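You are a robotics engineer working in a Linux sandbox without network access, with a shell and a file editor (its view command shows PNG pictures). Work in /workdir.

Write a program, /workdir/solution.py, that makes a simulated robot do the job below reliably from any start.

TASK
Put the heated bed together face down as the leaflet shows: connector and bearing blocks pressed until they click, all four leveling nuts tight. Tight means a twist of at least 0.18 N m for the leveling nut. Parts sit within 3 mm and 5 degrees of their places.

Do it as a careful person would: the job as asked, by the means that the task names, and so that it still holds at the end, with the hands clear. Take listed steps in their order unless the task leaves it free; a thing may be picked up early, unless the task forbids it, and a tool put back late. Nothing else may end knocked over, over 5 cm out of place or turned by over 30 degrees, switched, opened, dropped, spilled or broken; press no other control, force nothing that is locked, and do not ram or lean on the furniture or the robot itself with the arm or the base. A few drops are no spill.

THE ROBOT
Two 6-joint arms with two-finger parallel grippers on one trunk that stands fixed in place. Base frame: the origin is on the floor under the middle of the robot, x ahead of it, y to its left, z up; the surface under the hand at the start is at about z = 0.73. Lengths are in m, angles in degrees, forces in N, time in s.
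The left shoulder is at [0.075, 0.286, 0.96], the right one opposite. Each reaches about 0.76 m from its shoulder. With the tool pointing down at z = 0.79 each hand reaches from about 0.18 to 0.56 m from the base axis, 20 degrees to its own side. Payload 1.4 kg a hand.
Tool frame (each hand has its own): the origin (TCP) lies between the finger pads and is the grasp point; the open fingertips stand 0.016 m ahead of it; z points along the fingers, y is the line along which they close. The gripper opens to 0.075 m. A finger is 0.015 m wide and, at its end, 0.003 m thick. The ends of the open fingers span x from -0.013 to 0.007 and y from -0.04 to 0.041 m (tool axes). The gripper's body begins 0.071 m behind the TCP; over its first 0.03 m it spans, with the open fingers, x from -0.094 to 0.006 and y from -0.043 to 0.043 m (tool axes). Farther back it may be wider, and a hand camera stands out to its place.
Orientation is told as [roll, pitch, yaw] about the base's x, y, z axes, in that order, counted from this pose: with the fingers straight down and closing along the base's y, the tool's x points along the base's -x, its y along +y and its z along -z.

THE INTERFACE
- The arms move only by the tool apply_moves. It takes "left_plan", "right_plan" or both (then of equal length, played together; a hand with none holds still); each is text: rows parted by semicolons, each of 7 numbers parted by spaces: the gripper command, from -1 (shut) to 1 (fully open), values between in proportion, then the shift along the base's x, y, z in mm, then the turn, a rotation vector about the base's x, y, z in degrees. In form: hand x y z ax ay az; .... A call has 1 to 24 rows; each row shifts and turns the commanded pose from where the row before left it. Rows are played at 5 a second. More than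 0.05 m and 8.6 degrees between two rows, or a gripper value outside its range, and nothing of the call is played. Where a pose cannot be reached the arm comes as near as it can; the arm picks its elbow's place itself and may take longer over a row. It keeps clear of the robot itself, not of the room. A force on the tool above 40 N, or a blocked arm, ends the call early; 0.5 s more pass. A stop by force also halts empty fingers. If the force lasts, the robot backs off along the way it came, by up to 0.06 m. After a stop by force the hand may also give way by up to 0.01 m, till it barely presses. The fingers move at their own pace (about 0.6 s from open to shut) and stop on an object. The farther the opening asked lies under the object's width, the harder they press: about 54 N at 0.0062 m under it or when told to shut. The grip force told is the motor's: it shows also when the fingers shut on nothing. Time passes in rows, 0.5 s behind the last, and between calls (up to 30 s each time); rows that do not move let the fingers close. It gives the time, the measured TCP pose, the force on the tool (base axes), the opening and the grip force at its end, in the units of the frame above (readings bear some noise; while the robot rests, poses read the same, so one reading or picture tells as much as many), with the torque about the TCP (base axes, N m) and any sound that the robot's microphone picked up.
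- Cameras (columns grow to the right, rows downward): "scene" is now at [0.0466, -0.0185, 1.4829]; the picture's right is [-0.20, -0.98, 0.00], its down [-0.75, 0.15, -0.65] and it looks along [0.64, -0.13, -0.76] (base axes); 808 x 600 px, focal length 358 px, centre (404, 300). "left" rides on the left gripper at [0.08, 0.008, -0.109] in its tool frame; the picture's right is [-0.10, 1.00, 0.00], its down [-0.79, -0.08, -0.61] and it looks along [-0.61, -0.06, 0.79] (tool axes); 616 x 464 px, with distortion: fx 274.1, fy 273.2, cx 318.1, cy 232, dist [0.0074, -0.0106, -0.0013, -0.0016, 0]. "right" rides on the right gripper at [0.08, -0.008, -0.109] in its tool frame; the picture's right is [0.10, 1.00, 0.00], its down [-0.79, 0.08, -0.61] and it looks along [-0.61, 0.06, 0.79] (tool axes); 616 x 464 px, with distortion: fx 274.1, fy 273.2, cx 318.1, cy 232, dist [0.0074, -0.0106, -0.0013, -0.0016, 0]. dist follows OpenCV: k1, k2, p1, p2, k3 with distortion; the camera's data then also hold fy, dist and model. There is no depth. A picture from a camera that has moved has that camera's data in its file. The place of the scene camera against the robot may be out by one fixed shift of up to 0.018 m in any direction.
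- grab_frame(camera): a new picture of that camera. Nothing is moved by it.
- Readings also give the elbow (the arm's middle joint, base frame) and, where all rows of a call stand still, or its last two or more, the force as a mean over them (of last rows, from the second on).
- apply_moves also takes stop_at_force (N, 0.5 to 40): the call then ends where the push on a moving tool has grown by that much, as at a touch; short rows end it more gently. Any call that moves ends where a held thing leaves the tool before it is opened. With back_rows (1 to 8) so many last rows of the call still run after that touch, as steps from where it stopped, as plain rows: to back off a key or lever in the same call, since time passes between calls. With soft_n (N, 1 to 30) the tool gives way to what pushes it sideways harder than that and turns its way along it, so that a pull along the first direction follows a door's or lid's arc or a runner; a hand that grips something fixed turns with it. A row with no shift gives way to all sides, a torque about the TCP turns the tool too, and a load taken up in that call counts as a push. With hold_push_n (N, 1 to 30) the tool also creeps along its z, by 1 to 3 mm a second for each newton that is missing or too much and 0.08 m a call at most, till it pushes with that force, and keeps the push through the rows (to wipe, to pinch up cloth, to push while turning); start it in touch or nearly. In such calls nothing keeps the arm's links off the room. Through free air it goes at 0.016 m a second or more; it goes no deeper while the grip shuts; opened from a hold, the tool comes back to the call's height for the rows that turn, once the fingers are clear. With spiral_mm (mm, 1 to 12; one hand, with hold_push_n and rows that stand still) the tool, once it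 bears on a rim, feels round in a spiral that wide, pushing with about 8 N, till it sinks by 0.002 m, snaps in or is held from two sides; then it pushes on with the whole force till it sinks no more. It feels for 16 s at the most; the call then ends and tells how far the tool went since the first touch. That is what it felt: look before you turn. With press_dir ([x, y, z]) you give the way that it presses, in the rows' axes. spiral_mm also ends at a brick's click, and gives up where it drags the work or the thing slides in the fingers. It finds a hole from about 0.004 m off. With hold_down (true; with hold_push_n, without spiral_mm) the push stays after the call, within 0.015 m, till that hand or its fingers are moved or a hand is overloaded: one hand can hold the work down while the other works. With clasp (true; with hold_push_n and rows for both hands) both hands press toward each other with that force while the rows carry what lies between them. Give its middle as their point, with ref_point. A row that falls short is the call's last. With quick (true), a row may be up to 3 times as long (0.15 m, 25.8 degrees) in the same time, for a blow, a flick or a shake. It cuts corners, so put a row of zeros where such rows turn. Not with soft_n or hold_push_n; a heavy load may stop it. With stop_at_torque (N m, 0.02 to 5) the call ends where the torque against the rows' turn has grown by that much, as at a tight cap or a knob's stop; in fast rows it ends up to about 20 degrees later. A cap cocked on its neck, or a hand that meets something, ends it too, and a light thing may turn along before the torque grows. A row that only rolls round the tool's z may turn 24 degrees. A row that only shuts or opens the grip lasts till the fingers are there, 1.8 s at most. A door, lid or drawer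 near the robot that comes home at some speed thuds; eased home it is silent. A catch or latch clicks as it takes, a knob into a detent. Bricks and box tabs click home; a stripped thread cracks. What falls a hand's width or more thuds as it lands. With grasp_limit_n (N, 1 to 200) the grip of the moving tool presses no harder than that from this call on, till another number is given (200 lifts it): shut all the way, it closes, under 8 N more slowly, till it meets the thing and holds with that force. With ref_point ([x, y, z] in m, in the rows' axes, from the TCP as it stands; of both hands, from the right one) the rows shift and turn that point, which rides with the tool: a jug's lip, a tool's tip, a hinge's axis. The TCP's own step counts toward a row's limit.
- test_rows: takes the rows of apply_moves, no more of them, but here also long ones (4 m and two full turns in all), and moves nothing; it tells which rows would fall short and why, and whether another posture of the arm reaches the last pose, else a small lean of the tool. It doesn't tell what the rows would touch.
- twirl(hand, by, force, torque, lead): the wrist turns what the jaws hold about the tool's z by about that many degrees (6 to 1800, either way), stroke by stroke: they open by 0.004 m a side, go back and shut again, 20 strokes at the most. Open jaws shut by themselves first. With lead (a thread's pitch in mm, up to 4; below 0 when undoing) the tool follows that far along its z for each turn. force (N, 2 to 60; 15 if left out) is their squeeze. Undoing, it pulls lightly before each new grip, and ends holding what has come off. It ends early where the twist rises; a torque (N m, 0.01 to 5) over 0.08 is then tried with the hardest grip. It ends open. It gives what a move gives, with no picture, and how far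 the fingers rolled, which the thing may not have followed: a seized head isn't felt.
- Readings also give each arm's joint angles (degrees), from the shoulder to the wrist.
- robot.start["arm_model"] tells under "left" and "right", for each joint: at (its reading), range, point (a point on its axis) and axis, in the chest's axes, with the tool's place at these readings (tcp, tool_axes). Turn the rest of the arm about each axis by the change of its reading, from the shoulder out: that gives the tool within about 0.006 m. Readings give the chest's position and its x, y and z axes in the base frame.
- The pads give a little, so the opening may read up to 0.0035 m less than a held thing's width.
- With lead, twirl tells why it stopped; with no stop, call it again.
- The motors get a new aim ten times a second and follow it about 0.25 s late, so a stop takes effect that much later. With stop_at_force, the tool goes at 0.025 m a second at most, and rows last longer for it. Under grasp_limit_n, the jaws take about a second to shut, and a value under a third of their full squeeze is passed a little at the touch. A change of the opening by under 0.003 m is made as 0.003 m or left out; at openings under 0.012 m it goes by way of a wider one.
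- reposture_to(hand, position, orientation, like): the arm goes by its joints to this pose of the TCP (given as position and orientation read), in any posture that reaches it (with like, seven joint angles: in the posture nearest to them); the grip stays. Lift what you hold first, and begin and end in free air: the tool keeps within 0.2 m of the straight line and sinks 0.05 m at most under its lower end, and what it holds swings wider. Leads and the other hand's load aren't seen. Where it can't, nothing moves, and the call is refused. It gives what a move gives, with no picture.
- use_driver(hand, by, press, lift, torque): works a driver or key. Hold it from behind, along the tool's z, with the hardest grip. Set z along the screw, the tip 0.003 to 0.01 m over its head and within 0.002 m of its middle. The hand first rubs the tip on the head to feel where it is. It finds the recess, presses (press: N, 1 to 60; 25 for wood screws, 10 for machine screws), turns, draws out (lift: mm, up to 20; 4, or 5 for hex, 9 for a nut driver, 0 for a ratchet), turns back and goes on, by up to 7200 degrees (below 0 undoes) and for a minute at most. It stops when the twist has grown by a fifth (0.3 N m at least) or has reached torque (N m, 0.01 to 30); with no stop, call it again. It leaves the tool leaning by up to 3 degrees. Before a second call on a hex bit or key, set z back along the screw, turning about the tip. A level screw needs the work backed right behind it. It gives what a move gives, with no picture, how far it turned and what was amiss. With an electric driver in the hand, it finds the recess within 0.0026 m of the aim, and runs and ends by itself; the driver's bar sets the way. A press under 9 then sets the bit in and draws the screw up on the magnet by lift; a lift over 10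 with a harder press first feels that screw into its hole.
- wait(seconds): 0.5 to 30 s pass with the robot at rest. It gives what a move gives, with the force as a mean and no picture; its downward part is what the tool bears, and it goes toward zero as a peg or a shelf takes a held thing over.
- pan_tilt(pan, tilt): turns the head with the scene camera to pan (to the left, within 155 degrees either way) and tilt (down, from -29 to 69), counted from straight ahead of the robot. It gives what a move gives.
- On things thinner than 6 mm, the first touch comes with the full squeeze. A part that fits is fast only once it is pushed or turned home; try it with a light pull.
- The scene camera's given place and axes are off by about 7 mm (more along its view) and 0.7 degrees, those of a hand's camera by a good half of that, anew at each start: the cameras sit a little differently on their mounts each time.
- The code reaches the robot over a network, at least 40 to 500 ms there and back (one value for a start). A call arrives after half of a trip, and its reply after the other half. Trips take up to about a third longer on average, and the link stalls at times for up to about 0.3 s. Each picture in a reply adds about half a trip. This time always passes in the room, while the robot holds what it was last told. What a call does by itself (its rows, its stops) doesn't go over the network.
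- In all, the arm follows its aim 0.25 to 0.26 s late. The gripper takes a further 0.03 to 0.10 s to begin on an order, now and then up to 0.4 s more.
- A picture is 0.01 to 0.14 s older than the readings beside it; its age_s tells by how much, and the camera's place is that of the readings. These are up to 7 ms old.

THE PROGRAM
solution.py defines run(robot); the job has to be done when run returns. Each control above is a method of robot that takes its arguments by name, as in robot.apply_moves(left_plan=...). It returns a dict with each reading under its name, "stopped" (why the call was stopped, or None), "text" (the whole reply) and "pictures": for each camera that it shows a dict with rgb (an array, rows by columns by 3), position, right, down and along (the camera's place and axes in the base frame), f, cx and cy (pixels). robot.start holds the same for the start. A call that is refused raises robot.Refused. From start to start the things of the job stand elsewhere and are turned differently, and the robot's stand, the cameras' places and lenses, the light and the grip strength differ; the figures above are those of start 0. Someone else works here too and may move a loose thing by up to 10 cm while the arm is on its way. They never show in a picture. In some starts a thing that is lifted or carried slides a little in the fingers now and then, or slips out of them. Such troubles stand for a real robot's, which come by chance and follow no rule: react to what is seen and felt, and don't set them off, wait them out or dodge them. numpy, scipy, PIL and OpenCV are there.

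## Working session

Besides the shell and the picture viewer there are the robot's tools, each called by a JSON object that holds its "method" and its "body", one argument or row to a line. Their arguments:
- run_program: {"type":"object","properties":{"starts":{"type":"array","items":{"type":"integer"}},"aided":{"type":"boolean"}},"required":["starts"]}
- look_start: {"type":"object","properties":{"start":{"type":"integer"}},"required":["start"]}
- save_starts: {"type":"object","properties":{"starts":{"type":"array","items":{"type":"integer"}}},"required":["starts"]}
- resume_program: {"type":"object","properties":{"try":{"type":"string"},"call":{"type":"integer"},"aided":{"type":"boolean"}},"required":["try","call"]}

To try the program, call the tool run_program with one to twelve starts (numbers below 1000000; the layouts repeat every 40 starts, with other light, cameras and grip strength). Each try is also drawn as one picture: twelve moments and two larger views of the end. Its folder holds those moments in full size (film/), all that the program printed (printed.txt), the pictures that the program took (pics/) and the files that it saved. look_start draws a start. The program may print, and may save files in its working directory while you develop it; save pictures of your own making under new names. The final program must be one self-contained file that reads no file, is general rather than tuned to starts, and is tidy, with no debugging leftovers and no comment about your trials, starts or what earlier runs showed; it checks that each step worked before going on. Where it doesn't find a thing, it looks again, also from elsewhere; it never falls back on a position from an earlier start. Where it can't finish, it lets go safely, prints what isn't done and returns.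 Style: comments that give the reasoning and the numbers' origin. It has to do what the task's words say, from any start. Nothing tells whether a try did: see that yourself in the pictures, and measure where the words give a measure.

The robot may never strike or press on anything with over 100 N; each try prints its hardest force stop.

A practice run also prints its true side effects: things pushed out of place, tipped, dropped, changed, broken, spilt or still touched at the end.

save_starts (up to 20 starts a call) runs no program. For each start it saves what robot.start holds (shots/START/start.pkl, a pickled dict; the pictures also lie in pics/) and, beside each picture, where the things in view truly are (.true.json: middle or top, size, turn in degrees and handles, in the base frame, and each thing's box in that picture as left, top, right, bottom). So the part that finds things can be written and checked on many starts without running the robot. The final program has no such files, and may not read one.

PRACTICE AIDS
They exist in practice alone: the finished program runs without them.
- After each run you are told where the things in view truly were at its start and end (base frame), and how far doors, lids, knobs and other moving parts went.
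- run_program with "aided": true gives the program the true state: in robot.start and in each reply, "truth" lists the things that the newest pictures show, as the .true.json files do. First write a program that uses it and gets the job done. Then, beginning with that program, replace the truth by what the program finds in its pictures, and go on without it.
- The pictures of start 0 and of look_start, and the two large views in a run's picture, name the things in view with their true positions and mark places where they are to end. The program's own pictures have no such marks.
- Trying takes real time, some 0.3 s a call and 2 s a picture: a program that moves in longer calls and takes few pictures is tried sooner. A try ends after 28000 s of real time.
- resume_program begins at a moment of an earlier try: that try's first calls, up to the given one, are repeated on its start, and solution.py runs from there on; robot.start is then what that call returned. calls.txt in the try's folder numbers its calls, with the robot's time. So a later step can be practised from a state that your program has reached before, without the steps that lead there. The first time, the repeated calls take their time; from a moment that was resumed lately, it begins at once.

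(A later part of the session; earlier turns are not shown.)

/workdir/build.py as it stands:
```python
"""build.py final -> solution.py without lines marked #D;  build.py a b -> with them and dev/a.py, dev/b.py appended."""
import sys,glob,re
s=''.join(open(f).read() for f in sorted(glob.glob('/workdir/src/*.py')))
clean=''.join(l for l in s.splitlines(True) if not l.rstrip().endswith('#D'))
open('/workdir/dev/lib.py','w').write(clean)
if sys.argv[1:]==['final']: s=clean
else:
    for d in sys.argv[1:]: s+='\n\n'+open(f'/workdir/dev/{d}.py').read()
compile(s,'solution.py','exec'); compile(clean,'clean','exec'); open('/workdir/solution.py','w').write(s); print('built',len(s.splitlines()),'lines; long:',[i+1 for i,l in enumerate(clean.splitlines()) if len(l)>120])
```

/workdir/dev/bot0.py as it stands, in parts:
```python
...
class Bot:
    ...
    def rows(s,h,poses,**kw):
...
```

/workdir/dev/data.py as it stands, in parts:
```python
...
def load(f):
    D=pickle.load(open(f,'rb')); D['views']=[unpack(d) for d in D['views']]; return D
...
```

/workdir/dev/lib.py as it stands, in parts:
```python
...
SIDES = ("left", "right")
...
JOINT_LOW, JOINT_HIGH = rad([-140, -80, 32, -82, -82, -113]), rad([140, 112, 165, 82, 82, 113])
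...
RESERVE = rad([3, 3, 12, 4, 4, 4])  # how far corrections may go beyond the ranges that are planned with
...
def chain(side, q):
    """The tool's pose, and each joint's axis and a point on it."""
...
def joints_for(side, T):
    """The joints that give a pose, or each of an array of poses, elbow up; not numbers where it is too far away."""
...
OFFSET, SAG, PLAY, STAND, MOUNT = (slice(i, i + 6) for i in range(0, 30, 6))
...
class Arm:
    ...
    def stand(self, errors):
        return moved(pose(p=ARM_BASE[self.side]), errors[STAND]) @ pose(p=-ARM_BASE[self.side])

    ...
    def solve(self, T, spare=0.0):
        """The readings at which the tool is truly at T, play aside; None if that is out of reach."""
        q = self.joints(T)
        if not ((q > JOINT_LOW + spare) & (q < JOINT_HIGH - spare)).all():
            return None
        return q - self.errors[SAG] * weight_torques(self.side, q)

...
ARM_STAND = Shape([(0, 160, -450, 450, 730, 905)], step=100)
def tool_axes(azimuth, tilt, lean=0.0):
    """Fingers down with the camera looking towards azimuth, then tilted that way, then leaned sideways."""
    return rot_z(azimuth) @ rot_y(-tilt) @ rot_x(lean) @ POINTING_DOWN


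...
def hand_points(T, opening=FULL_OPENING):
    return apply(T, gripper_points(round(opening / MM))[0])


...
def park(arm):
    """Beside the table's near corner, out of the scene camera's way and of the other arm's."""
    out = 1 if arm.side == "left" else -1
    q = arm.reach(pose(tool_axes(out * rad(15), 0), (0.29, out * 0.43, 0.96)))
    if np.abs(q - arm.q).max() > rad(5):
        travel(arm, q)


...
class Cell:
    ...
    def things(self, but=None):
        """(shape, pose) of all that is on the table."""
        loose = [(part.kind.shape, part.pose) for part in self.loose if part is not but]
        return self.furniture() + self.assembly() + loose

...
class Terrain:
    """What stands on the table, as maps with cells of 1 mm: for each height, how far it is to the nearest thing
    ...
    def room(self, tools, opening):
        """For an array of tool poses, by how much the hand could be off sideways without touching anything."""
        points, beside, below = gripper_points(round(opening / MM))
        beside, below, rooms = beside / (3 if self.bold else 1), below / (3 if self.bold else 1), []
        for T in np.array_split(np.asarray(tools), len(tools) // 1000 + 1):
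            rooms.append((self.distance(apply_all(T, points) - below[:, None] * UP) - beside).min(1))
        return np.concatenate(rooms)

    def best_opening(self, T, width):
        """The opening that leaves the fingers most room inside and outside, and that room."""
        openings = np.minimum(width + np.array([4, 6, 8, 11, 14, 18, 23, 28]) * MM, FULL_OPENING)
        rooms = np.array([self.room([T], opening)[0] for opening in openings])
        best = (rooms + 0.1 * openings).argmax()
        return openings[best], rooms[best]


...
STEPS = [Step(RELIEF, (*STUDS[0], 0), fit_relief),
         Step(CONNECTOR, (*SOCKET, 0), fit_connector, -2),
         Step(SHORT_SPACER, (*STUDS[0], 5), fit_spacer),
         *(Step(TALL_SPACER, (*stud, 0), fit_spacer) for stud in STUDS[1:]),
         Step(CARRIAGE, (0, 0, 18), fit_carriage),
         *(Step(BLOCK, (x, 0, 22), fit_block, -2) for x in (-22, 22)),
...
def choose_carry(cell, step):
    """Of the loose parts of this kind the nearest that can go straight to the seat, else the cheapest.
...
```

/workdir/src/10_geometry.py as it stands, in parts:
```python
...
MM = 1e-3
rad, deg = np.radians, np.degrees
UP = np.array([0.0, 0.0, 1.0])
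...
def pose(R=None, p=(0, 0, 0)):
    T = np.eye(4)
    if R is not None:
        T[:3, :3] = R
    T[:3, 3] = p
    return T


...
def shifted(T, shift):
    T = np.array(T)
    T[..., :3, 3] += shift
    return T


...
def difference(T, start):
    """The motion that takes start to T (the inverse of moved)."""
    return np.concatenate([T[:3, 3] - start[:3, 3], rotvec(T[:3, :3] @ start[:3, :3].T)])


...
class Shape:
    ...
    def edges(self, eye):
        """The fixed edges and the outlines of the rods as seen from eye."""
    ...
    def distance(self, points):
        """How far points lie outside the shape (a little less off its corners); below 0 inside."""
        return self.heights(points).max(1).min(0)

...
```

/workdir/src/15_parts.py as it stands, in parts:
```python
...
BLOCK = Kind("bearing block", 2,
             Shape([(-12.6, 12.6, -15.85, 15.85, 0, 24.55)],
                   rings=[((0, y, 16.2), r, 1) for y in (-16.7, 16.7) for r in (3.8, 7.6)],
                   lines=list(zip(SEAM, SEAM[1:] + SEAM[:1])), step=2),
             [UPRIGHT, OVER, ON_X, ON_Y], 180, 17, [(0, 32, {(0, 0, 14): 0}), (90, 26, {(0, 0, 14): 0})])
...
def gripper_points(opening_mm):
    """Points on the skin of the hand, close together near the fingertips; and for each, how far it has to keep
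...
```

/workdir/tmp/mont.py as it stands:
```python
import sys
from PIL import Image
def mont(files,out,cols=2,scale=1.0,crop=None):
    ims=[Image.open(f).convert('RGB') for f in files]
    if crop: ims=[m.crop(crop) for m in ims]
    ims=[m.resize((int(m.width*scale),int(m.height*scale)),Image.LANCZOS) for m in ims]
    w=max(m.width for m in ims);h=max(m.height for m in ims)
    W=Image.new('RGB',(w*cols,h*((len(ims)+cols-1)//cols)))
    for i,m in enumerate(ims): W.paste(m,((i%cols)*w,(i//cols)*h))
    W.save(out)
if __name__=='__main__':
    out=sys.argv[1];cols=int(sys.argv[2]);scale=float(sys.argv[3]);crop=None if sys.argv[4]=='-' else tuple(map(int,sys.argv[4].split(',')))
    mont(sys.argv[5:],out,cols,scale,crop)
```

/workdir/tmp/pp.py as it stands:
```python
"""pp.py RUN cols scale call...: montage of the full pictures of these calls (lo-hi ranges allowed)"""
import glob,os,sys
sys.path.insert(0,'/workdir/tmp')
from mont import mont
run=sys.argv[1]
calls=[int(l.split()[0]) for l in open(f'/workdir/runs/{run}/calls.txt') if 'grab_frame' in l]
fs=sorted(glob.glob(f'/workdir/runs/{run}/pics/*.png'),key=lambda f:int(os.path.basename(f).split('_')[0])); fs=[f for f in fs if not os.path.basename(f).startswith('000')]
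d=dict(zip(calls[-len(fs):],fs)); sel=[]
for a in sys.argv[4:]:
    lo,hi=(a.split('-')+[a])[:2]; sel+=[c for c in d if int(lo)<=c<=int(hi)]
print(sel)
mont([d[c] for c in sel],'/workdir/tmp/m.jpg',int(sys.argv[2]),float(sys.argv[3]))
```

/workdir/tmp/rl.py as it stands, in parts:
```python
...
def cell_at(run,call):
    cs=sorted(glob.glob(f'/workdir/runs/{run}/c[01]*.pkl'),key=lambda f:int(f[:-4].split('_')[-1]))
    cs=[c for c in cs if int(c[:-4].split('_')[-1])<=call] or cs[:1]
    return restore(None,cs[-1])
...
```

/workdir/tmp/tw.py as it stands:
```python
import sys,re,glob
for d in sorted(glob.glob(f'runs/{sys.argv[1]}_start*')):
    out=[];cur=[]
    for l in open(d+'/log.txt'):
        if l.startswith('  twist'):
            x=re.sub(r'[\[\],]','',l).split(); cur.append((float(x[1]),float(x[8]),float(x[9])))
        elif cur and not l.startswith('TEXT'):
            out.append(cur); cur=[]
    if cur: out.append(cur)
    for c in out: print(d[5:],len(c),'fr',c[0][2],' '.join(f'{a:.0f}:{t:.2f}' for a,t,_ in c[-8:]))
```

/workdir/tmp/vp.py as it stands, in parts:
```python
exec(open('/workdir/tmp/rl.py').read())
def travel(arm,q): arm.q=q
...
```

```bash
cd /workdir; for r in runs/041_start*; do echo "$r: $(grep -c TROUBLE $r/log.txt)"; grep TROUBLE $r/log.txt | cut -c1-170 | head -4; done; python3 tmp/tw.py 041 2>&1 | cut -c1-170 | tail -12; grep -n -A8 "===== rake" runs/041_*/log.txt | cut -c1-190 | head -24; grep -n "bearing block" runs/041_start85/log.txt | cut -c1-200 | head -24
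```

```text
runs/041_start108: 1
TROUBLE the left arm was stopped on its way: stopped in row 7 (left hand): the held thing left the tool; the commanded pose is now the measured one 356.7 assemble do moun
runs/041_start110: 0
runs/041_start135: 1
TROUBLE the connector is no longer where it was 567.8 assemble do mount take
runs/041_start144: 2
TROUBLE the right arm was stopped on its way: stopped in row 14 (right hand): the held thing left the tool; the commanded pose is now the measured one 308.6 assemble make
TROUBLE the bed plate is no longer where it was 1016.5 assemble do mount put_on fit_carriage start_on line_up
runs/041_start80: 2
TROUBLE the fingers did not get hold of the tall spacer 962.2 assemble do mount take
TROUBLE the leveling nut is no longer where it was 1954.8 assemble do mount take
runs/041_start83: 1
TROUBLE the bed plate is no longer where it was 510.0 assemble do mount put_on fit_connector line_up
runs/041_start85: 10
TROUBLE the tall spacer does not sit in the fingers as it should 729.4 assemble do mount take look
TROUBLE the fingers did not get hold of the bearing block 1095.5 assemble do mount take
TROUBLE no grip brings the bearing block to its place 1163.1 assemble do mount choose_carry
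TROUBLE no grip brings the bearing block to its place 1215.0 assemble do mount choose_carry
runs/041_start89: 0
runs/041_start91: 0
runs/041_start99: 0
041_start89 7 fr 0.06 8:0.26 11:0.33 13:0.31 15:0.29 18:0.39 20:0.33 22:0.38
041_start89 9 fr 0.06 12:0.26 16:0.33 18:0.34 20:0.33 22:0.34 24:0.38 26:0.35 28:0.37
041_start89 3 fr 0.06 8:0.34 10:0.40 12:0.40
041_start91 9 fr 0.06 12:0.28 15:0.30 17:0.25 20:0.31 22:0.29 24:0.39 26:0.34 28:0.42
041_start91 7 fr 0.06 8:0.19 14:0.22 18:0.27 21:0.35 23:0.34 25:0.38 27:0.37
041_start91 9 fr 0.06 14:0.22 19:0.28 21:0.28 24:0.30 26:0.32 28:0.34 30:0.38 32:0.41
041_start91 22 fr 0.07 120:0.06 128:0.08 136:0.06 144:0.08 152:0.11 160:0.10 168:0.07 176:0.05
041_start91 6 fr 0.07 8:0.37 10:0.37 12:0.36 14:0.40 16:0.35 18:0.44
041_start99 10 fr 0.07 16:0.30 19:0.28 22:0.32 24:0.35 26:0.33 28:0.36 30:0.39 32:0.43
041_start99 4 fr 0.04 8:0.32 10:0.32 12:0.34 14:0.38
041_start99 4 fr 0.05 8:0.32 10:0.34 12:0.39 14:0.40
041_start99 4 fr 0.06 8:0.33 10:0.35 12:0.40 14:0.42
runs/041_start144/log.txt:27:===== rake tall spacer 4.49 [733.8  54.4 751. ] [-14.5  89.   34.    0.5  -4.5  84.4] 60.0 21.79
runs/041_start144/log.txt-28-  take tall spacer 0.77 [-2.5 -1.2 -0.2 -0.   0.   0.1] 0 open 0.0 #119 TRUE-mine [ 4.1 -2.2  0.2] tilt 0 yaw 0
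runs/041_start144/log.txt-29-  raking [ 4.1 -1.3  2.7 -0.2 -1.6  0.4] [-3.3, 1.0, 1.6]
runs/041_start144/log.txt-30-  raked [ 2.9  1.   4.7 -0.6 -0.2  0.3] [2.9, -0.7, 1.2]
runs/041_start144/log.txt-31-examine tall spacer False 0.76 [698.5  65.1 750.8] [718.1  60.2 749.8] tilt 90.0 #142 TRUE-mine [ 2.5 -4.2  0.2] tilt 90 yaw -0
runs/041_start144/log.txt-32-better place 19.06 2.83 [398.8 -68.2 748.8] [ 37.8 -44.7   0.    0.    0.    0. ] [np.float64(1.3644797995836304), np.float64(1.7242186328425544)]
runs/041_start144/log.txt-33-===== aside bearing block 2.11 right [ 514.2 -174.2  754.3] [ 404.6 -267.7  742. ]
runs/041_start144/log.txt-34-  take bearing block 0.64 [-0.  -0.1 -0.   0.   0.   1.7] 58 open 59.1 #147 TRUE-mine [-1.6 -0.5 -0.3] tilt 0 yaw -2
runs/041_start144/log.txt-35-  take bearing block 0.73 [ 0.9  0.3  0.   0.   0.  -0.4] 40 open 59.1 #150 TRUE-mine [-2.4 -0.8 -0.3] tilt 0 yaw -2
--
runs/041_start144/log.txt:50:===== rake tall spacer 3.39 [718.1  60.2 749.8] [-21.4  84.6  35.7  12.1  -5.  -96.7] 51.0 24.22
runs/041_start144/log.txt-51-  take tall spacer 0.75 [ 8.4 -7.3  0.4  0.   0.  -0.5] 0 open 0.0 #194 TRUE-mine [-5.9  2.7 -0.1] tilt 90 yaw 0
runs/041_start144/log.txt-52-  raking [ 1.9 -1.8  9.7  1.   1.5  1.4] [-0.8, 0.6, 0.1]
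runs/041_start144/log.txt-53-  raked [ 6.4  0.1 10.3 -0.4 -1.5  0.2] [4.8, -2.0, 0.3]
runs/041_start144/log.txt-54-examine tall spacer False 0.86 [695.6  69.3 750.1] [677.9  78.1 749.8] tilt 90.0 #213 TRUE-mine [ 2.3 -3.5  0.2] tilt 90 yaw 0
runs/041_start144/log.txt-55-better place 18.82 2.13 [399.  -68.5 748.8] [ 37.6 -44.4   0.    0.    0.    0. ] [np.float64(0.9283666555708102), np.float64(1.7240749027483344)]
runs/041_start144/log.txt-56-drag -1.28 right 1 [56.2 53.8 24.8] 16.0
runs/041_start144/log.txt-57-  dragged 3.9 [-3.7, 2.3, 2.4] [-4.3 -0.6  0.   0.   0.   0.9]
runs/041_start144/log.txt-58-better place 1.04 1.04 [ 423.6 -114.5  748.8] None [np.float64(1.0323291228468874), np.float64(1.890207758871159)]
13:spots bearing block [(0.69, 275, -270), (0.66, 558, -315)]
15:examine bearing block False 0.06 [ 275. -270.  740.] [ 273.8 -264.3  747.4] tilt 33.63 #91 TRUE-mine [-59.5   4.1  -5.4] tilt 0 yaw 14
17:examine bearing block False 0.54 [ 557.5 -315.   752. ] [ 550.1 -314.6  754.3] tilt 0.0 #96 TRUE-mine [ 1.3  0.2 -0.3] tilt 0 yaw -0
32:spots bearing block [(0.8, 213, -255), (0.68, 558, -315)]
34:examine bearing block False 0.74 [ 212.5 -255.   740. ] [ 214.9 -257.9  738.3] tilt 8.25 #130 TRUE-mine [-0.4 -2.2  3.7] tilt 0 yaw 1
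35:examine bearing block True 0.61 [ 212.5 -255.   740. ] [ 214.6 -258.   742.3] tilt 0.0 #132 TRUE-mine [-0.2 -2.  -0.3] tilt 0 yaw 0
155:spots bearing block [(0.82, 210, -255), (0.59, 558, -315)]
215:===== 960.1 bearing block final cost 0.91 right from [ 550.1 -314.6  754.3] 0.0 to [436.7 -94.6 768.8] 0.0 tilts 18.0 18.0 [-0.  -2.8 22.6] 26.0 [ 31.  38.  99.  27.  -9. -30.]
216:  take bearing block 0.64 [-1.5 -3.5 -0.1  0.  -0.  -0.6] 0 open 54.0 #562 TRUE-mine [ 0.5  1.5 -0.1] tilt 0 yaw -0
217:  take bearing block 0.59 [ 0.4  3.2  0.1 -0.   0.   0.1] 0 open 54.0 #566 TRUE-mine [ 0.1 -1.7 -0.2] tilt 0 yaw -0
237:===== 1016.4 bearing block final cost 4.77 right from [ 214.6 -258.   742.3] 0.0 to [ 437.1 -138.4  768.8] 0.0 tilts 24.0 24.0 [ 3.7  0.  22.2] 32.0 [   9.   39.  107.   30.   23. -100.]
238:  take bearing block 0.69 [-4.2 -0.2 -0.  -0.  -0.   0.2] 56 open 50.2 #603 TRUE-mine [ 0.1 -0.6 -0.3] tilt 0 yaw -1
239:  take bearing block 0.01 [-0.   0.4  0.  -0.   0.   0.1] 0 open 50.2 #656 TRUE-mine [-37.8  16.   -0.3] tilt 0 yaw 2
241:TROUBLE the fingers did not get hold of the bearing block 1095.5 assemble do mount take
243:spots bearing block [(0.92, 170, -233)]
245:examine bearing block False 0.06 [ 210.4 -258.2  742.3] [ 198.7 -253.4  742.6] tilt 90.0 #685 TRUE-mine [-23.7  10.5  -0.6] tilt 0 yaw -81
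246:examine bearing block True 0.08 [ 210.4 -258.2  742.3] [ 199.1 -238.1  737.3] tilt 27.74 #687 TRUE-mine [-24.1  -4.8   4.7] tilt 0 yaw 18
248:examine bearing block False 0.47 [ 170.  -232.5  740. ] [ 172.2 -242.6  743.1] tilt 10.83 #691 TRUE-mine [ 2.8 -0.  -1.1] tilt 0 yaw -0
250:examine bearing block True 0.5 [ 170.  -232.5  740. ] [ 174.2 -241.7  742.3] tilt 0.0 #693 TRUE-mine [ 0.9 -1.  -0.3] tilt 0 yaw 0
253:TROUBLE no grip brings the bearing block to its place 1163.1 assemble do mount choose_carry
255:spots bearing block [(0.93, 170, -233)]
258:TROUBLE no grip brings the bearing block to its place 1215.0 assemble do mount choose_carry
260:spots bearing block [(0.77, 170, -238)]
263:TROUBLE no grip brings the bearing block to its place 1255.3 assemble do mount choose_carry
```

View /workdir/runs/041_start85/film.png

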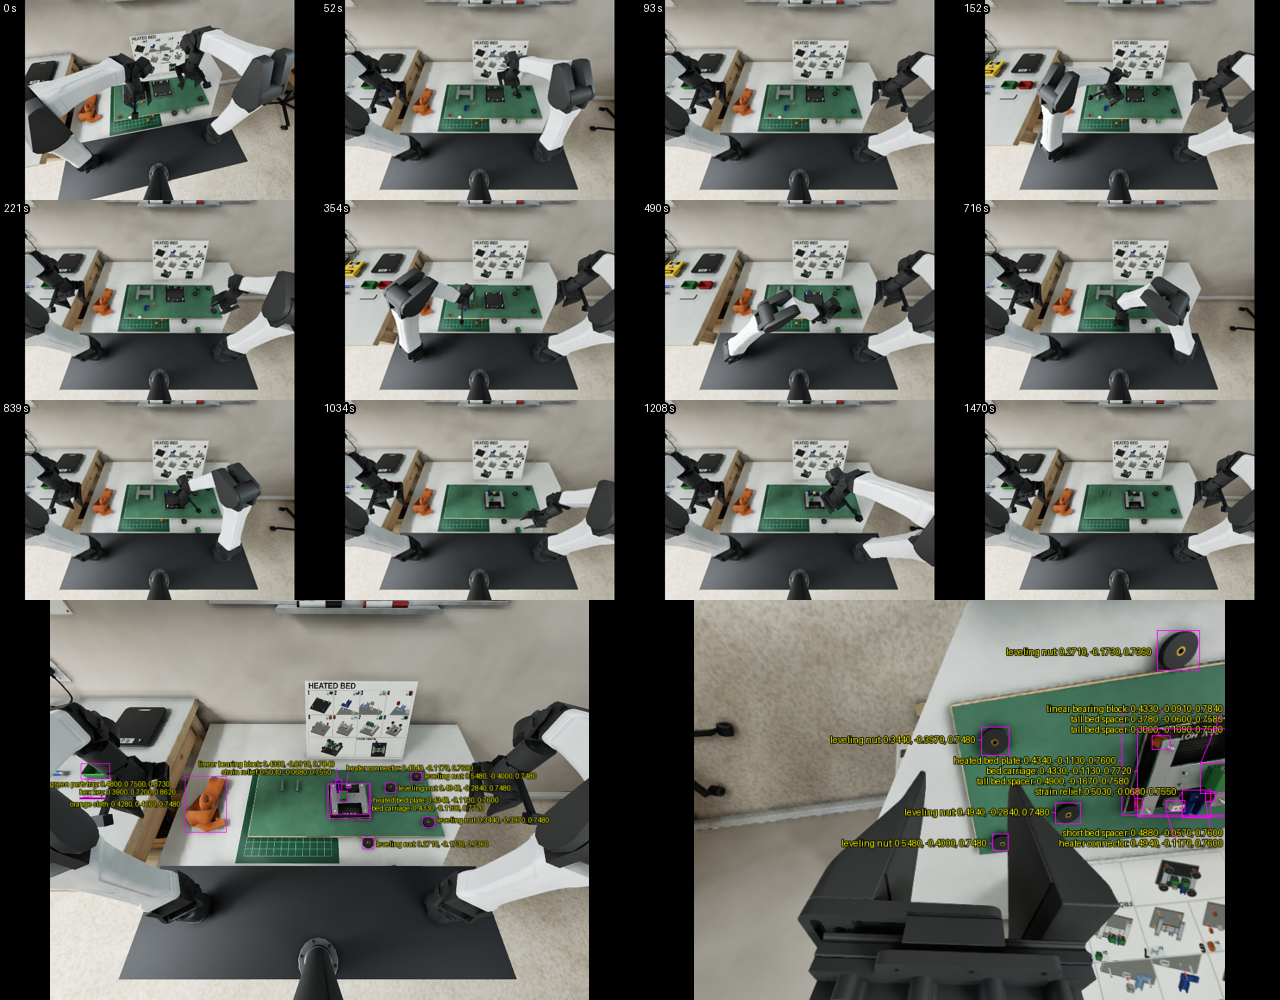

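```bash
cd /workdir; sed -n 237,242p runs/041_start85/log.txt | cut -c1-260; python3 tmp/pp.py 041_start85 3 0.7 130 603-660 685-693; awk '$1>=598 && $1<=660 {print $1,$2,$4}' runs/041_start85/calls.txt | grep -v apply_moves | tr '\n' ';'; grep -n "anchor right 10[2-9]" runs/041_start85/pulses.txt | head -3
```

```text
===== 1016.4 bearing block final cost 4.77 right from [ 214.6 -258.   742.3] 0.0 to [ 437.1 -138.4  768.8] 0.0 tilts 24.0 24.0 [ 3.7  0.  22.2] 32.0 [   9.   39.  107.   30.   23. -100.]
  take bearing block 0.69 [-4.2 -0.2 -0.  -0.  -0.   0.2] 56 open 50.2 #603 TRUE-mine [ 0.1 -0.6 -0.3] tilt 0 yaw -1
  take bearing block 0.01 [-0.   0.4  0.  -0.   0.   0.1] 0 open 50.2 #656 TRUE-mine [-37.8  16.   -0.3] tilt 0 yaw 2
  shut 0.7 32.0 0.1
TROUBLE the fingers did not get hold of the bearing block 1095.5 assemble do mount take
  in place? carriage 0.85 [-1.1 -0.3  0.5 -0.2  0.4 -0.1] 124 #666 TRUE-mine [-1.  -0.   0.2] tilt 0 yaw 0
[130, 655, 686, 688, 690, 692]
602 1024.7 grab_frame;604 1027.1 reposture_to;624 1052.4 reposture_to;630 1059.2 reposture_to;650 1085.3 reposture_to;655 1091.0 grab_frame;335:anchor right 1024.4 [ 0.1 -9.5 -1.8 12.3 -0.  -0.2]
338:anchor right 1027.1 [-0.1  0.   0.   0.2 -0.  -0.5]
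377:anchor right 1052.4 [ 0.1 -0.5  0.  -0.  -0.  -0.3]
```

View /workdir/tmp/m.jpg

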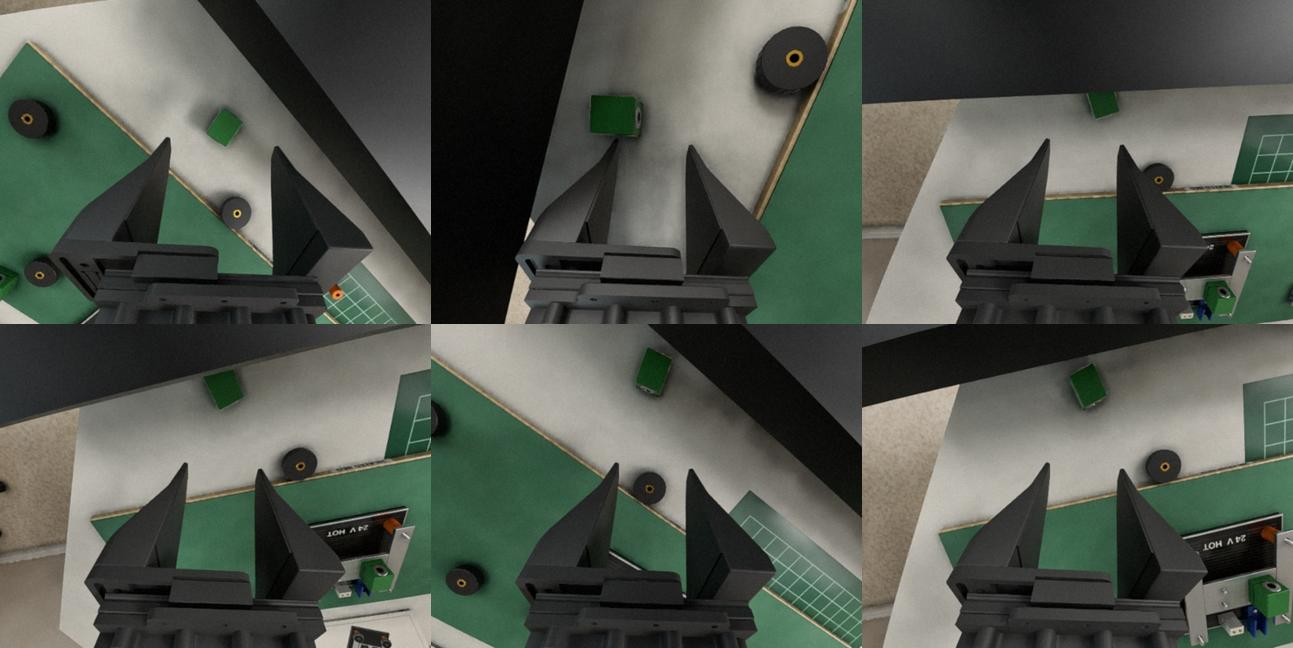

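```bash
cd /workdir; sed -n 335,372p runs/041_start85/pulses.txt | cut -c1-130; grep -n "TEXT" runs/041_start85/log.txt | sed -n 1,12p | cut -c1-330; cat dev/full.py; grep -n "def counted" -A26 dev/tools.py
```

```text
anchor right 1024.4 [ 0.1 -9.5 -1.8 12.3 -0.  -0.2]
aim 0 [-0.8 -2.   0.  -0.3 -1.   0.1] h -0.0 step [-58.   0.   0.   0. -17. 138.]
  did [ -44. -772. -281. 1106.   -1.   79.]
anchor right 1027.1 [-0.1  0.   0.   0.2 -0.  -0.5]
aim 1 [ 38.9 -15.8   0.   -7.5 -19.5   0.3] h 33.96 step [ -47. 1789. -548. -290.  -14. -109.]
  did [ -7.  78. -60. -45.  -5.  -2.]
aim 2 [ 33.2 -13.4   0.   -7.  -18.1   0.4] h 33.12 step [ -30. 1612. -452. -257.  -11.  -86.]
  did [ -9. 132. -46. -67.   3. -26.]
aim 3 [ 27.5 -11.1   0.   -6.4 -16.7   0.7] h 30.56 step [   0. 1350. -364. -220.  -29.  -54.]
  did [  3.  87. -74. -40. -11.  -1.]
aim 0 [ 26.4 -10.4   0.   -6.7 -17.7   0.7] h 34.55 step [   0. 1490. -340. -218.  -19.  -52.]
  did [ 14. 112. -80. -31.  -6. -18.]
aim 1 [ 20.4  -8.2   0.   -6.2 -16.6   0.7] h 33.2 step [   0. 1310. -247. -185.  -19.  -15.]
  did [ -0. 129. -61.  -8.   2.  -3.]
aim 2 [ 17.1  -7.    0.   -6.  -16.2   0.7] h 31.52 step [   0. 1171. -195. -164.  -19.    0.]
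  did [-12. 109. -49. -29.  -4.   2.]
aim 3 [ 13.3  -5.2   0.   -5.7 -15.4   0.8] h 29.63 step [   0. 1033. -132. -146.   -5.    0.]
  did [ 19.  95. -19. -14. -12.  -3.]
aim 0 [ 17.3  -6.8   0.   -6.3 -17.4   0.6] h 32.57 step [   0. 1193. -192. -162.  -10.   -8.]
  did [  1. 121. -24. -15.  -3. -23.]
aim 1 [ 15.8  -6.3   0.   -6.1 -17.3   0.8] h 30.13 step [   0. 1059. -169. -150.  -12.    0.]
  did [  0. 126. -59.  -7. -10.   1.]
aim 2 [ 12.7  -4.8   0.   -5.9 -16.8   0.7] h 28.07 step [   0.  954. -119. -134.   -3.    0.]
  did [  5. 109. -17. -31.  -9.  -6.]
aim 3 [ 10.8  -4.    0.   -5.6 -16.3   0.7] h 25.38 step [   0.  881.  -90. -123.    0.    0.]
  did [-14.  73.  -1. -40.  -1.   9.]
aim 0 [ 14.4  -5.1   0.   -6.2 -17.8   0.8] h 28.2 step [   0.  951. -140. -140.   25.    0.]
  did [ -7.  98. -14.  -9.  -1.  -1.]
aim 1 [ 13.8  -4.7   0.   -6.2 -17.7   0.8] h 26.15 step [   0.  853. -129. -135.   30.    0.]
  did [ 17. 133.  -2. -59.   6. -17.]
aim 2 [ 11.4  -4.3   0.   -5.8 -16.8   0.8] h 22.4 step [   0.  721.  -96. -119.    0.    0.]
  did [-15. 157. -40. -57.  -3.   5.]
aim 3 [  6.6  -2.    0.   -5.3 -15.5   0.9] h 18.5 step [  80.  630.    0. -128.  -31.    0.]
  did [-14. 147.  17. -60. -26.   6.]
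aim 0 [ 11.2  -3.    0.   -5.7 -17.    0.9] h 18.99 step [  85.  573.  -94. -112.    0.    0.]
  did [ 48. 106.  -6. -49.  -1.  -6.]
aim 1 [  8.8  -2.2   0.   -5.3 -16.1   0.8] h 15.96 step [  45.  433.    0. -156.   -9.  -23.]
  did [ 10. 159.  17. -61.  -6. -10.]
99:TEXT #298 567.7 apply_moves ['heard: snap']
234:TEXT #596 1011.7 apply_moves ['heard: snap']
_run=run
class Enough(BaseException): pass
_checkpoint=checkpoint
SEEN=[0]
def checkpoint(cell,name):
    _checkpoint(cell,name); SEEN[0]+=1
    if int(name)>=globals().get('UNTIL',99) or cell.robot.time>globals().get('LIMIT',5000): raise Enough
def run(robot):
    try: _run(counted(robot))
    except Enough: print('enough')
    P('END',ROBOT[0].calls,ROBOT[0].time,'cpu',time.process_time())
68:def counted(robot):
69-    snap=Cell.snap
70-    def s2(c,arm):
71-        v=snap(c,arm); v.call=c.robot.calls; return v
72-    Cell.snap=s2; ROBOT[0]=Counted(robot); return ROBOT[0]
```

```bash
cd /workdir; cat > dev/expS.py <<'EOF'
def run(robot):
    import pickle
    cell=Cell(robot); rng=np.random.default_rng(0); out=[]
    for arm in cell.arms.values(): park(arm)
    n=0
    while n<500:
        arm=cell.arms[SIDES[n%2]]; s=1 if arm.side=='left' else -1
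        place=np.array([rng.uniform(.18,.27),s*rng.uniform(-.05,.42),rng.uniform(.745,.80)])
        T=pose(tool_axes(rng.uniform(-np.pi,np.pi),rad(rng.uniform(-40,45)),rad(rng.uniform(-5,5))),place)
        q=joints_for(arm.side,T)
        if not ((q>JOINT_LOW)&(q<JOINT_HIGH)).all(): continue
        d=ARM_STAND.distance(hand_points(T)).min()
        if not -0.02<d<0.06: continue
        A=shifted(T,(0.10,0,0.03)); rows=[]
        for a,b in ((A,arm.command),(T,A)):
            g=difference(a,b); rows.append(np.r_[1,g[:3]/MM,deg(g[3:])])
        plan=';'.join(' '.join(f'{v:.3f}' for v in r) for r in rows)
        try: text=robot.test_rows(**{arm.side+'_plan':plan})['text']
        except robot.Refused as e: text='REFUSED '+str(e)
        out.append((arm.side,T,q,d,text)); n+=1
    pickle.dump(out,open('stand.pkl','wb'))
EOF
python3 build.py tools expS
```

```text
built 3035 lines; long: []
```

{"method": "run_program", "body": {
  "starts": [85],
  "aided": true
}}

```text
start 85: the program ran to its end; ended at 82 s after 502 calls; force stops 0; side effects: none; picture: runs/042_start85/film.png
truly, at the start (base frame, m): heated bed plate middle [0.492, -0.124, 0.76], turned -92.0 degrees; strain relief middle [0.371, 0.093, 0.748], turned 92.0 degrees; tall bed spacer middle [0.255, 0.019, 0.739], turned 125.0 degrees; tall bed spacer middle [0.396, 0.042, 0.751], turned -82.0 degrees; short bed spacer middle [0.312, 0.211, 0.748], turned 15.0 degrees; tall bed spacer middle [0.279, -0.019, 0.739], turned 162.0 degrees; bed carriage middle [0.502, 0.115, 0.756], turned -90.0 degrees; heater connector middle [0.295, 0.137, 0.748], turned -35.0 degrees; linear bearing block middle [0.271, -0.27, 0.748], turned 97.0 degrees; linear bearing block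 middle [0.548, -0.312, 0.754], turned 104.0 degrees; leveling nut middle [0.494, -0.284, 0.748], turned -178.0 degrees; leveling nut middle [0.548, -0.4, 0.748], turned 22.0 degrees; leveling nut middle [0.272, -0.173, 0.74], turned -36.0 degrees; leveling nut middle [0.344, -0.397, 0.748], turned 90.0 degrees; green work board middle [0.44, -0.1, 0.74], turned -90.0 degrees
truly, at the end (base frame, m): heated bed plate middle [0.492, -0.124, 0.76], turned -92.0 degrees; strain relief middle [0.371, 0.093, 0.748], turned 92.0 degrees; tall bed spacer middle [0.255, 0.019, 0.739], turned 125.0 degrees; tall bed spacer middle [0.396, 0.042, 0.751], turned -82.0 degrees; short bed spacer middle [0.312, 0.211, 0.748], turned 15.0 degrees; tall bed spacer middle [0.279, -0.019, 0.739], turned 162.0 degrees; bed carriage middle [0.502, 0.115, 0.756], turned -90.0 degrees; heater connector middle [0.295, 0.137, 0.748], turned -35.0 degrees; linear bearing block middle [0.271, -0.27, 0.748], turned 97.0 degrees; linear bearing block middle [0.548, -0.312, 0.754], turned 104.0 degrees; leveling nut middle [0.494, -0.284, 0.748], turned -178.0 degrees; leveling nut middle [0.548, -0.4, 0.748], turned 22.0 degrees; leveling nut middle [0.272, -0.173, 0.74], turned -36.0 degrees; leveling nut middle [0.344, -0.397, 0.748], turned 90.0 degrees; orange cloth middle [0.428, 0.416, 0.748], its own corners [[0.534, 0.439, 0.731], [0.427, 0.446, 0.731], [0.362, 0.346, 0.744], [0.47, 0.471, 0.732]], 25% lying open; green parts tray middle [0.48, 0.75, 0.873], turned -90.0 degrees
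truly, parts that move: spool scale tare button slides from 0 (shut) to 2 (open) mm: -0 at the start, -0 to -0 on the way, -0 at the end
```

```bash
cd /workdir; cat > tmp/st.py <<'EOF'
exec(open('/workdir/tmp/rl.py').read())
D=pickle.load(open('/workdir/runs/042_start85/stand.pkl','rb'))
C=collections.Counter(re.sub(r'-?[\d.]+','N',d[4])[:260] for d in D)
for t,n in C.most_common(7): print(n,repr(t))
EOF
python3 tmp/st.py
```

```text
357 'every row is in reach'
58 "left hand would fall short: row N (row N: the arm would meet the robot's body; short by N m and N degrees; no clear posture reaches the last pose from here; it does with the tool turned by [N, N, N] degrees about the base axes)"
48 "right hand would fall short: row N (row N: the arm would meet the robot's body; short by N m and N degrees; no clear posture reaches the last pose from here; it does with the tool turned by [N, N, N] degrees about the base axes)"
14 "right hand would fall short: row N (row N: the arm would meet the robot's body; short by N m and N degrees; no clear posture reaches the last pose from here)"
5 'right hand would fall short: row N (row N: joint N at its end (N is at the shoulder); short by N m and N degrees; another posture of the arm reaches the last pose)'
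5 'left hand would fall short: row N (row N: joint N at its end (N is at the shoulder); short by N m and N degrees; another posture of the arm reaches the last pose)'
3 "left hand would fall short: row N (row N: the arm would meet the robot's body; short by N m and N degrees; no clear posture reaches the last pose from here)"
```

```bash
cd /workdir; cat > tmp/st.py <<'EOF'
exec(open('/workdir/tmp/rl.py').read())
D=pickle.load(open('/workdir/runs/042_start85/stand.pkl','rb'))
D=[d for d in D if 'joint' not in d[4]]
bad=np.array(['body' in d[4] for d in D]); dist=np.array([d[3] for d in D])*1e3
terr=Terrain([]); tb=Terrain([],True)
Ts=np.array([d[1] for d in D]); room=terr.room(Ts,.075)*1e3; rb=tb.room(Ts,.075)*1e3
def table(x,edges,name):
    print(name,' '.join(f'[{a}:{b}) {bad[(x>=a)&(x<b)].sum()}/{((x>=a)&(x<b)).sum()}' for a,b in zip(edges,edges[1:])))
table(dist,[-20,-10,0,5,10,15,20,25,30,40,61],'dist')
table(room,[-99,-10,-5,0,2,5,10,15,20,30,200],'room')
table(rb,[-99,-5,0,2,5,10,15,20,30,200],'bold')
pts=gripper_points(75)[0]
for d,b,r in zip(D,bad,room):
    if b and d[3]>.012:
        w=hand_points(d[1]); i=ARM_STAND.distance(w).argmin(); _,_,P_=chain(d[0],d[2])
        print(d[0][0],round(d[3]*1e3),round(r),(d[1][:3,3]*1e3).round(),deg(d[2]).round(),'pt',(pts[i]*1e3).round(),'wrist',(P_[4]*1e3).round(),'pitch',(P_[3]*1e3).round(),re.findall(r'short by [\d.]+',d[4]))
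c=cell_at('041_start85',600); arm=c.arms['right']
EOF
python3 tmp/st.py | cut -c1-220 | head -40
```

```text
dist [-20:-10) 49/79 [-10:0) 45/85 [0:5) 18/46 [5:10) 5/38 [10:15) 5/35 [15:20) 3/24 [20:25) 0/30 [25:30) 0/27 [30:40) 0/62 [40:61) 0/56
room [-99:-10) 93/188 [-10:-5) 8/22 [-5:0) 17/54 [0:2) 3/19 [2:5) 3/15 [5:10) 1/18 [10:15) 0/22 [15:20) 0/25 [20:30) 0/42 [30:200) 0/77
bold [-99:-5) 10/13 [-5:0) 92/189 [0:2) 10/26 [2:5) 4/18 [5:10) 6/29 [10:15) 2/30 [15:20) 1/17 [20:30) 0/51 [30:200) 0/109
l 15 0 [227. 151. 747.] [-23.  21. 148.  13. -40. -90.] pt [-94. -46. -58.] wrist [261. 217. 902.] pitch [264. 215. 976.] ['short by 0.004']
l 18 6 [243. 419. 790.] [ -2.  13. 161.   4.  32. -97.] pt [  7. -64. -58.] wrist [228. 293. 906.] pitch [225. 293. 980.] ['short by 0.003']
l 12 1 [254.  39. 774.] [-60.  36. 108.  41.  -0. -58.] pt [-94. -46. -58.] wrist [242. -12. 937.] pitch [ 246.  -18. 1011.] ['short by 0.004']
r 16 4 [240. -56. 771.] [ 54.  22. 131.  17.  11.  49.] pt [-94.  46. -58.] wrist [237. -60. 943.] pitch [ 229.  -71. 1016.] ['short by 0.008']
```

```bash
cd /workdir; cat > tmp/st2.py <<'EOF'
exec(open('/workdir/tmp/rl.py').read())
c=cell_at('041_start85',600); arm=c.arms['right']
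part=[p for p in c.loose if p.kind is BLOCK][0]; print(part.centre)
step=STEPS[8]; part,carry=choose_carry(c,step)
T=carry.start@carry.tool; terr=Terrain(c.things(),carry.bold); op,room=terr.best_opening(T,carry.width); print(carry.bold,carry.cost,op,room,deg(arm.errors[OFFSET]).round(1),arm.errors[STAND][:3]*1e3)
pts=gripper_points(round(op/MM))[0]
for h in (0,10,20,30,40,60,80):
    Th=shifted(T,h*MM*UP); q=arm.solve(Th,-RESERVE)
    if q is None: print(h,None); continue
    R=chain('right',q)[0]; w=hand_points(R,op); i=ARM_STAND.distance(w).argmin()
    print(h,deg(q).round(),'true',round(ARM_STAND.distance(hand_points(Th,op)).min()*1e3),'read',round(ARM_STAND.distance(w).min()*1e3),(pts[i]*1e3).round(),(w[i]*1e3).round(),'room',terr.room([Th],op)*1e3, 'links',(chain('right',q)[2][2:5]*1e3).round().tolist())
EOF
python3 tmp/st2.py; grep -n "right" runs/041_start85/glides.txt | awk 'NR>0' | grep -n "9\.[0-9]" | tail -3 | cut -c1-200
```

```text
[ 0.2 -0.3  0.7]
False 4.771513615335737 0.05 0.004150782845502727 [-1.1  0.3 -0.3  1.5  1.2  2. ] [ 4.7  1.  -3.1]
0 [-21.  24. 153.  16.  19. -56.] true 9 read 5 [  7. -51. -58.] [ 165. -289.  808.] room [4.2] links [[180.0, -345.0, 1201.0], [249.0, -371.0, 959.0], [233.0, -365.0, 887.0]]
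10 [-21.  21. 153.  19.  19. -56.] true 9 read 5 [  7. -51. -58.] [ 165. -289.  817.] room [4.2] links [[168.0, -341.0, 1206.0], [249.0, -371.0, 969.0], [233.0, -365.0, 897.0]]
20 [-21.  18. 152.  23.  19. -56.] true 9 read 5 [  7. -51. -58.] [ 165. -289.  827.] room [4.2] links [[156.0, -336.0, 1211.0], [249.0, -371.0, 979.0], [233.0, -365.0, 907.0]]
30 [-21.  15. 152.  26.  19. -56.] true 9 read 5 [  7. -51. -58.] [ 165. -289.  837.] room [4.2] links [[143.0, -331.0, 1215.0], [249.0, -371.0, 989.0], [233.0, -365.0, 917.0]]
40 [-21.  12. 152.  29.  19. -56.] true 9 read 5 [  7. -51. -58.] [ 165. -289.  847.] room [4.2] links [[132.0, -327.0, 1218.0], [249.0, -371.0, 999.0], [233.0, -365.0, 927.0]]
60 [-21.   7. 150.  36.  19. -56.] true 9 read 5 [  7. -51. -58.] [ 165. -288.  867.] room [4.2] links [[109.0, -318.0, 1222.0], [249.0, -371.0, 1019.0], [234.0, -365.0, 947.0]]
80 [-20.   2. 149.  42.  19. -56.] true 9 read 5 [  7. -51. -58.] [ 165. -288.  887.] room [4.2] links [[89.0, -311.0, 1224.0], [250.0, -371.0, 1039.0], [234.0, -365.0, 967.0]]
172:268:glide right True True [-0.2 -0.  -0.1 -0.3 -0.3 -0.2] [ 18.6  39.2 -50.4  11.    0.5  -1.3]
173:269:glide right True False [ 0.1  0.5  0.6  0.3 -0.  -0. ] [  0.    0.6 -10.1   9.5  -0.1  -0. ]
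178:278:glide right True True [-0.  -0.1  0.5  0.5 -0.4  0. ] [ 40.7  -1.    9.6 -16.5   0.8   0. ]
```

```bash
cd /workdir; grep -n -B6 -A8 "TROUBLE the tall spacer does not sit" runs/041_start85/log.txt | cut -c1-230; echo; grep -n -B6 -A9 "TROUBLE the fingers did not get hold of the tall" runs/041_start80/log.txt | cut -c1-230; echo;  grep -n -B3 -A7 "TROUBLE the leveling nut is no" runs/041_start80/log.txt | cut -c1-230; grep -n -B3 -A7 "TROUBLE the connector is no" runs/041_start135/log.txt | cut -c1-230
```

```text
140-SAVED c04_386 call 386 cpu 54.09
141-===== 696.6 tall spacer final cost 3.47 right from [283.6 -19.4 739. ] 0.0 to [ 384.2 -171.1  748.8] 0.0 tilts 12.0 12.0 [-1.9  0.  20.8] 16.0 [ 23.  30. 118.  20.  -2.  -8.]
142-  take tall spacer 0.65 [-0.8 -0.4 -0.  -0.  -0.   0. ] 0 open 22.9 #391 TRUE-mine [ 1. -1.  0.] tilt 0 yaw 0
143-  take tall spacer 0.19 [-0.1  1.  -0.  -0.  -0.   0. ] 0 open 22.9 #406 TRUE-mine [ 1.1 -1.   0. ] tilt 0 yaw 0
144-  shut 13.1 16.0 31.9
145-   look 0.11 0  moved [ 1.2 -0.4 -0.  -0.  -0.  -0. ] 0 #409 TRUE-mine [ 1.9 -1.5  0. ] tilt 2 yaw 0
146:TROUBLE the tall spacer does not sit in the fingers as it should 729.4 assemble do mount take look
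147-   look 0.44 0  moved [ 0.  -0.1  0.8 -0.   0.  -0. ] 1 #413 TRUE-mine [ 0.5 -0.4 -0.3] tilt 1 yaw 0
148-  set [ 0.1  1.4 -0.  -0.   0.   0.5]
149-examine tall spacer False 0.83 [283.7 -17.9 739. ] [283.9 -17.9 739. ] tilt 0.0 #424 TRUE-mine [ 0.3 -1.1 -0. ] tilt 0 yaw -0
150-  in place? strain relief 0.66 [ 0.1  0.6  0.3 -0.1 -1.2 -1. ] 149 #431 TRUE-mine [-0.2  0.3 -0.3] tilt 0 yaw -1
151-  in place? short spacer 0.74 [ 0.1 -0.2 -0.7  0.2  0.1  0. ] 124 #433 TRUE-mine [-0.   0.  -0.3] tilt 0 yaw 0
152-  in place? tall spacer 0.75 [-0.6 -0.7  1.2  0.2  1.2  0. ] 130 #435 TRUE-mine [0.  0.  0.2] tilt 0 yaw -0
153-spots tall spacer [(0.91, 285, -20), (0.83, 260, 20), (0.62, 370, 540), (0.54, 348, 450), (0.43, 455, 557)]
154-spots carriage [(0.82, 510, 110)]

160-  in place? tall spacer 0.82 [ 0.5 -0.6  0.  -1.6  0.   0. ] 77 #450 TRUE-mine [ 0.  -0.4  0.2] tilt 0 yaw 0
161-SAVED c05_450 call 450 cpu 56.59
162-===== 775.6 tall spacer  cost 7.39 left from [365.  152.5 737.7] 90.0 to [399.1  75.9 742.8] 6.0 tilts 42.0 42.0 [10.  0. 21.] 16.0 [-55.  54.  95.  36.  40. -77.]
163-  take tall spacer 0.72 [-6.7  4.  -1.   0.  -0.   1.5] 0 open 43.9 #455 TRUE-mine [1.  0.6 1.3] tilt 90 yaw 0
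164-  take tall spacer 0.45 [-2.7  0.7 -0.7  0.   0.  -2.3] 0 open 43.9 #461 TRUE-mine [ 3.7 -0.5  2. ] tilt 90 yaw -0
165-  shut 0.0 16.0 30.5
166:TROUBLE the fingers did not get hold of the tall spacer 962.2 assemble do mount take
167-  in place? strain relief 0.76 [-0.5 -0.2  2.  -0.2  0.6 -0.6] 90 #475 TRUE-mine [ 0.2  0.5 -0.3] tilt 0 yaw -1
168-  in place? short spacer 0.78 [ 0.3  0.   0.8 -0.3 -0.4  0. ] 94 #477 TRUE-mine [-0.   0.4 -0.3] tilt 0 yaw 0
169-  in place? tall spacer 0.88 [ 0.4 -0.3  0.4 -1.  -0.6 -0. ] 93 #479 TRUE-mine [0.4 0.  0.2] tilt 0 yaw 0
170-  in place? tall spacer 0.92 [ 0.1 -0.6  0.7 -1.2 -0.4  0. ] 137 #481 TRUE-mine [ 0.  -0.4  0.2] tilt 0 yaw 0
171-spots tall spacer [(0.94, 368, 157), (0.76, 525, 540), (0.51, 428, 450), (0.48, 468, 377), (0.4, 428, 347)]
172-examine tall spacer False 0.75 [355.6 157.3 736. ] [367.8 155.4 737.7] tilt 90.0 #500 TRUE-mine [-1.6  1.1  0.3] tilt 90 yaw 0
173-spots carriage [(0.8, 590, 110)]
174-spots bearing block [(0.82, 350, -203), (0.71, 618, -413)]
175-spots leveling nut [(0.9, 433, -355), (0.85, 668, -318), (0.85, 360, -295), (0.84, 360, -125), (0.82, 568, 545), (0.59, 538, 542)]

352-SAVED c10_963 call 963 cpu 107.04
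353-===== 1946.8 leveling nut final cost 3.11 right from [ 369.3 -298.8  743.7] 40.19 to [ 523.9 -132.6  773.8] 0.0 tilts 46.19 6.0 [-1.2  0.  20.9] 38.0 [23. 62. 53. 61.  8. 78.]
354-  take leveling nut 0.3 [-11.7  -1.2  -2.   -0.    0.   -2.9] 46 open 66.0 #967 TRUE-mine [ 5.6  1.3 -1.7] tilt 22 yaw -0
355:TROUBLE the leveling nut is no longer where it was 1954.8 assemble do mount take
356-  in place? carriage 0.88 [-0.1 -0.3 -0.6 -0.8 -0.2 -0.1] 137 #974 TRUE-mine [-1.  -1.   0.2] tilt 0 yaw 0
357-spots leveling nut [(0.92, 433, -355), (0.89, 670, -318), (0.83, 360, -295), (0.29, 503, -253), (0.28, 555, 387), (0.25, 580, 377)]
358-alikes [150.5  70.7] [84.5 70.7]
359-examine leveling nut False 0.84 [ 369.3 -298.8  743.7] [ 362.3 -297.2  741.3] tilt 22.5 #992 TRUE-mine [-1.2  0.6 -1.3] tilt 22 yaw -0
360-SAVED c10_992 call 992 cpu 110.41
361-===== 2013.8 leveling nut final cost 2.36 right from [ 362.3 -297.2  741.3] 22.5 to [ 524.3 -135.1  773.8] 0.0 tilts 34.23 12.0 [-2.4  0.  20.7] 38.0 [19. 58. 61. 47. -0. -9.]
362-  take leveling nut 0.65 [-0.4  0.  -0.   0.  -0.   0.5] 114 open 61.9 #996 TRUE-mine [-0.8  0.6 -1.3] tilt 22 yaw -0
88-SAVED c01_280 call 280 cpu 47.19
89-===== 557.2 connector  cost 13.65 right from [572.8  89.1 748. ] 90.0 to [ 357.5 -157.5  736. ] 90.0 tilts 42.0 42.0 [ -0.  -12.5   5. ] 18.0 [ 12.  31. 131.   9.  41.  70.]
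90-  take connector 0.01 [ 0.2 -0.1  0.   0.   0.   1.3] 0 open 45.3 #284 TRUE-mine [ -0.  -78.1  -0. ] tilt 90 yaw -2
91:TROUBLE the connector is no longer where it was 567.8 assemble do mount take
92-  in place? strain relief 0.71 [-0.3  0.1  0.2  1.1  0.8  1.5] 100 #291 TRUE-mine [-0.4  0.1 -0.3] tilt 0 yaw 0
93-spots connector [(0.88, 575, 10), (0.69, 340, 232), (0.52, 695, -545)]
94-examine connector False 0.01 [572.8  89.1 748. ] [582.5  87.  752. ] tilt 0.0 #310 TRUE-mine [-10.8 -77.5  -4. ] tilt 90 yaw 6
95-examine connector True 0.04 [572.8  89.1 748. ] [562.8  74.  778.6] tilt 8.68 #312 TRUE-mine [  9.3 -64.9 -30.6] tilt 90 yaw -50
96-examine connector False 0.85 [575.  10. 752.] [574.8   9.3 748. ] tilt 90.0 #316 TRUE-mine [-0.9  0.2 -0. ] tilt 90 yaw 1
97-spots short spacer [(0.96, 543, 375), (0.17, 550, 522), (0.14, 503, 502)]
98-spots tall spacer [(0.87, 470, 65), (0.87, 418, 67), (0.72, 438, 162), (0.53, 490, 565), (0.45, 530, 490)]
```

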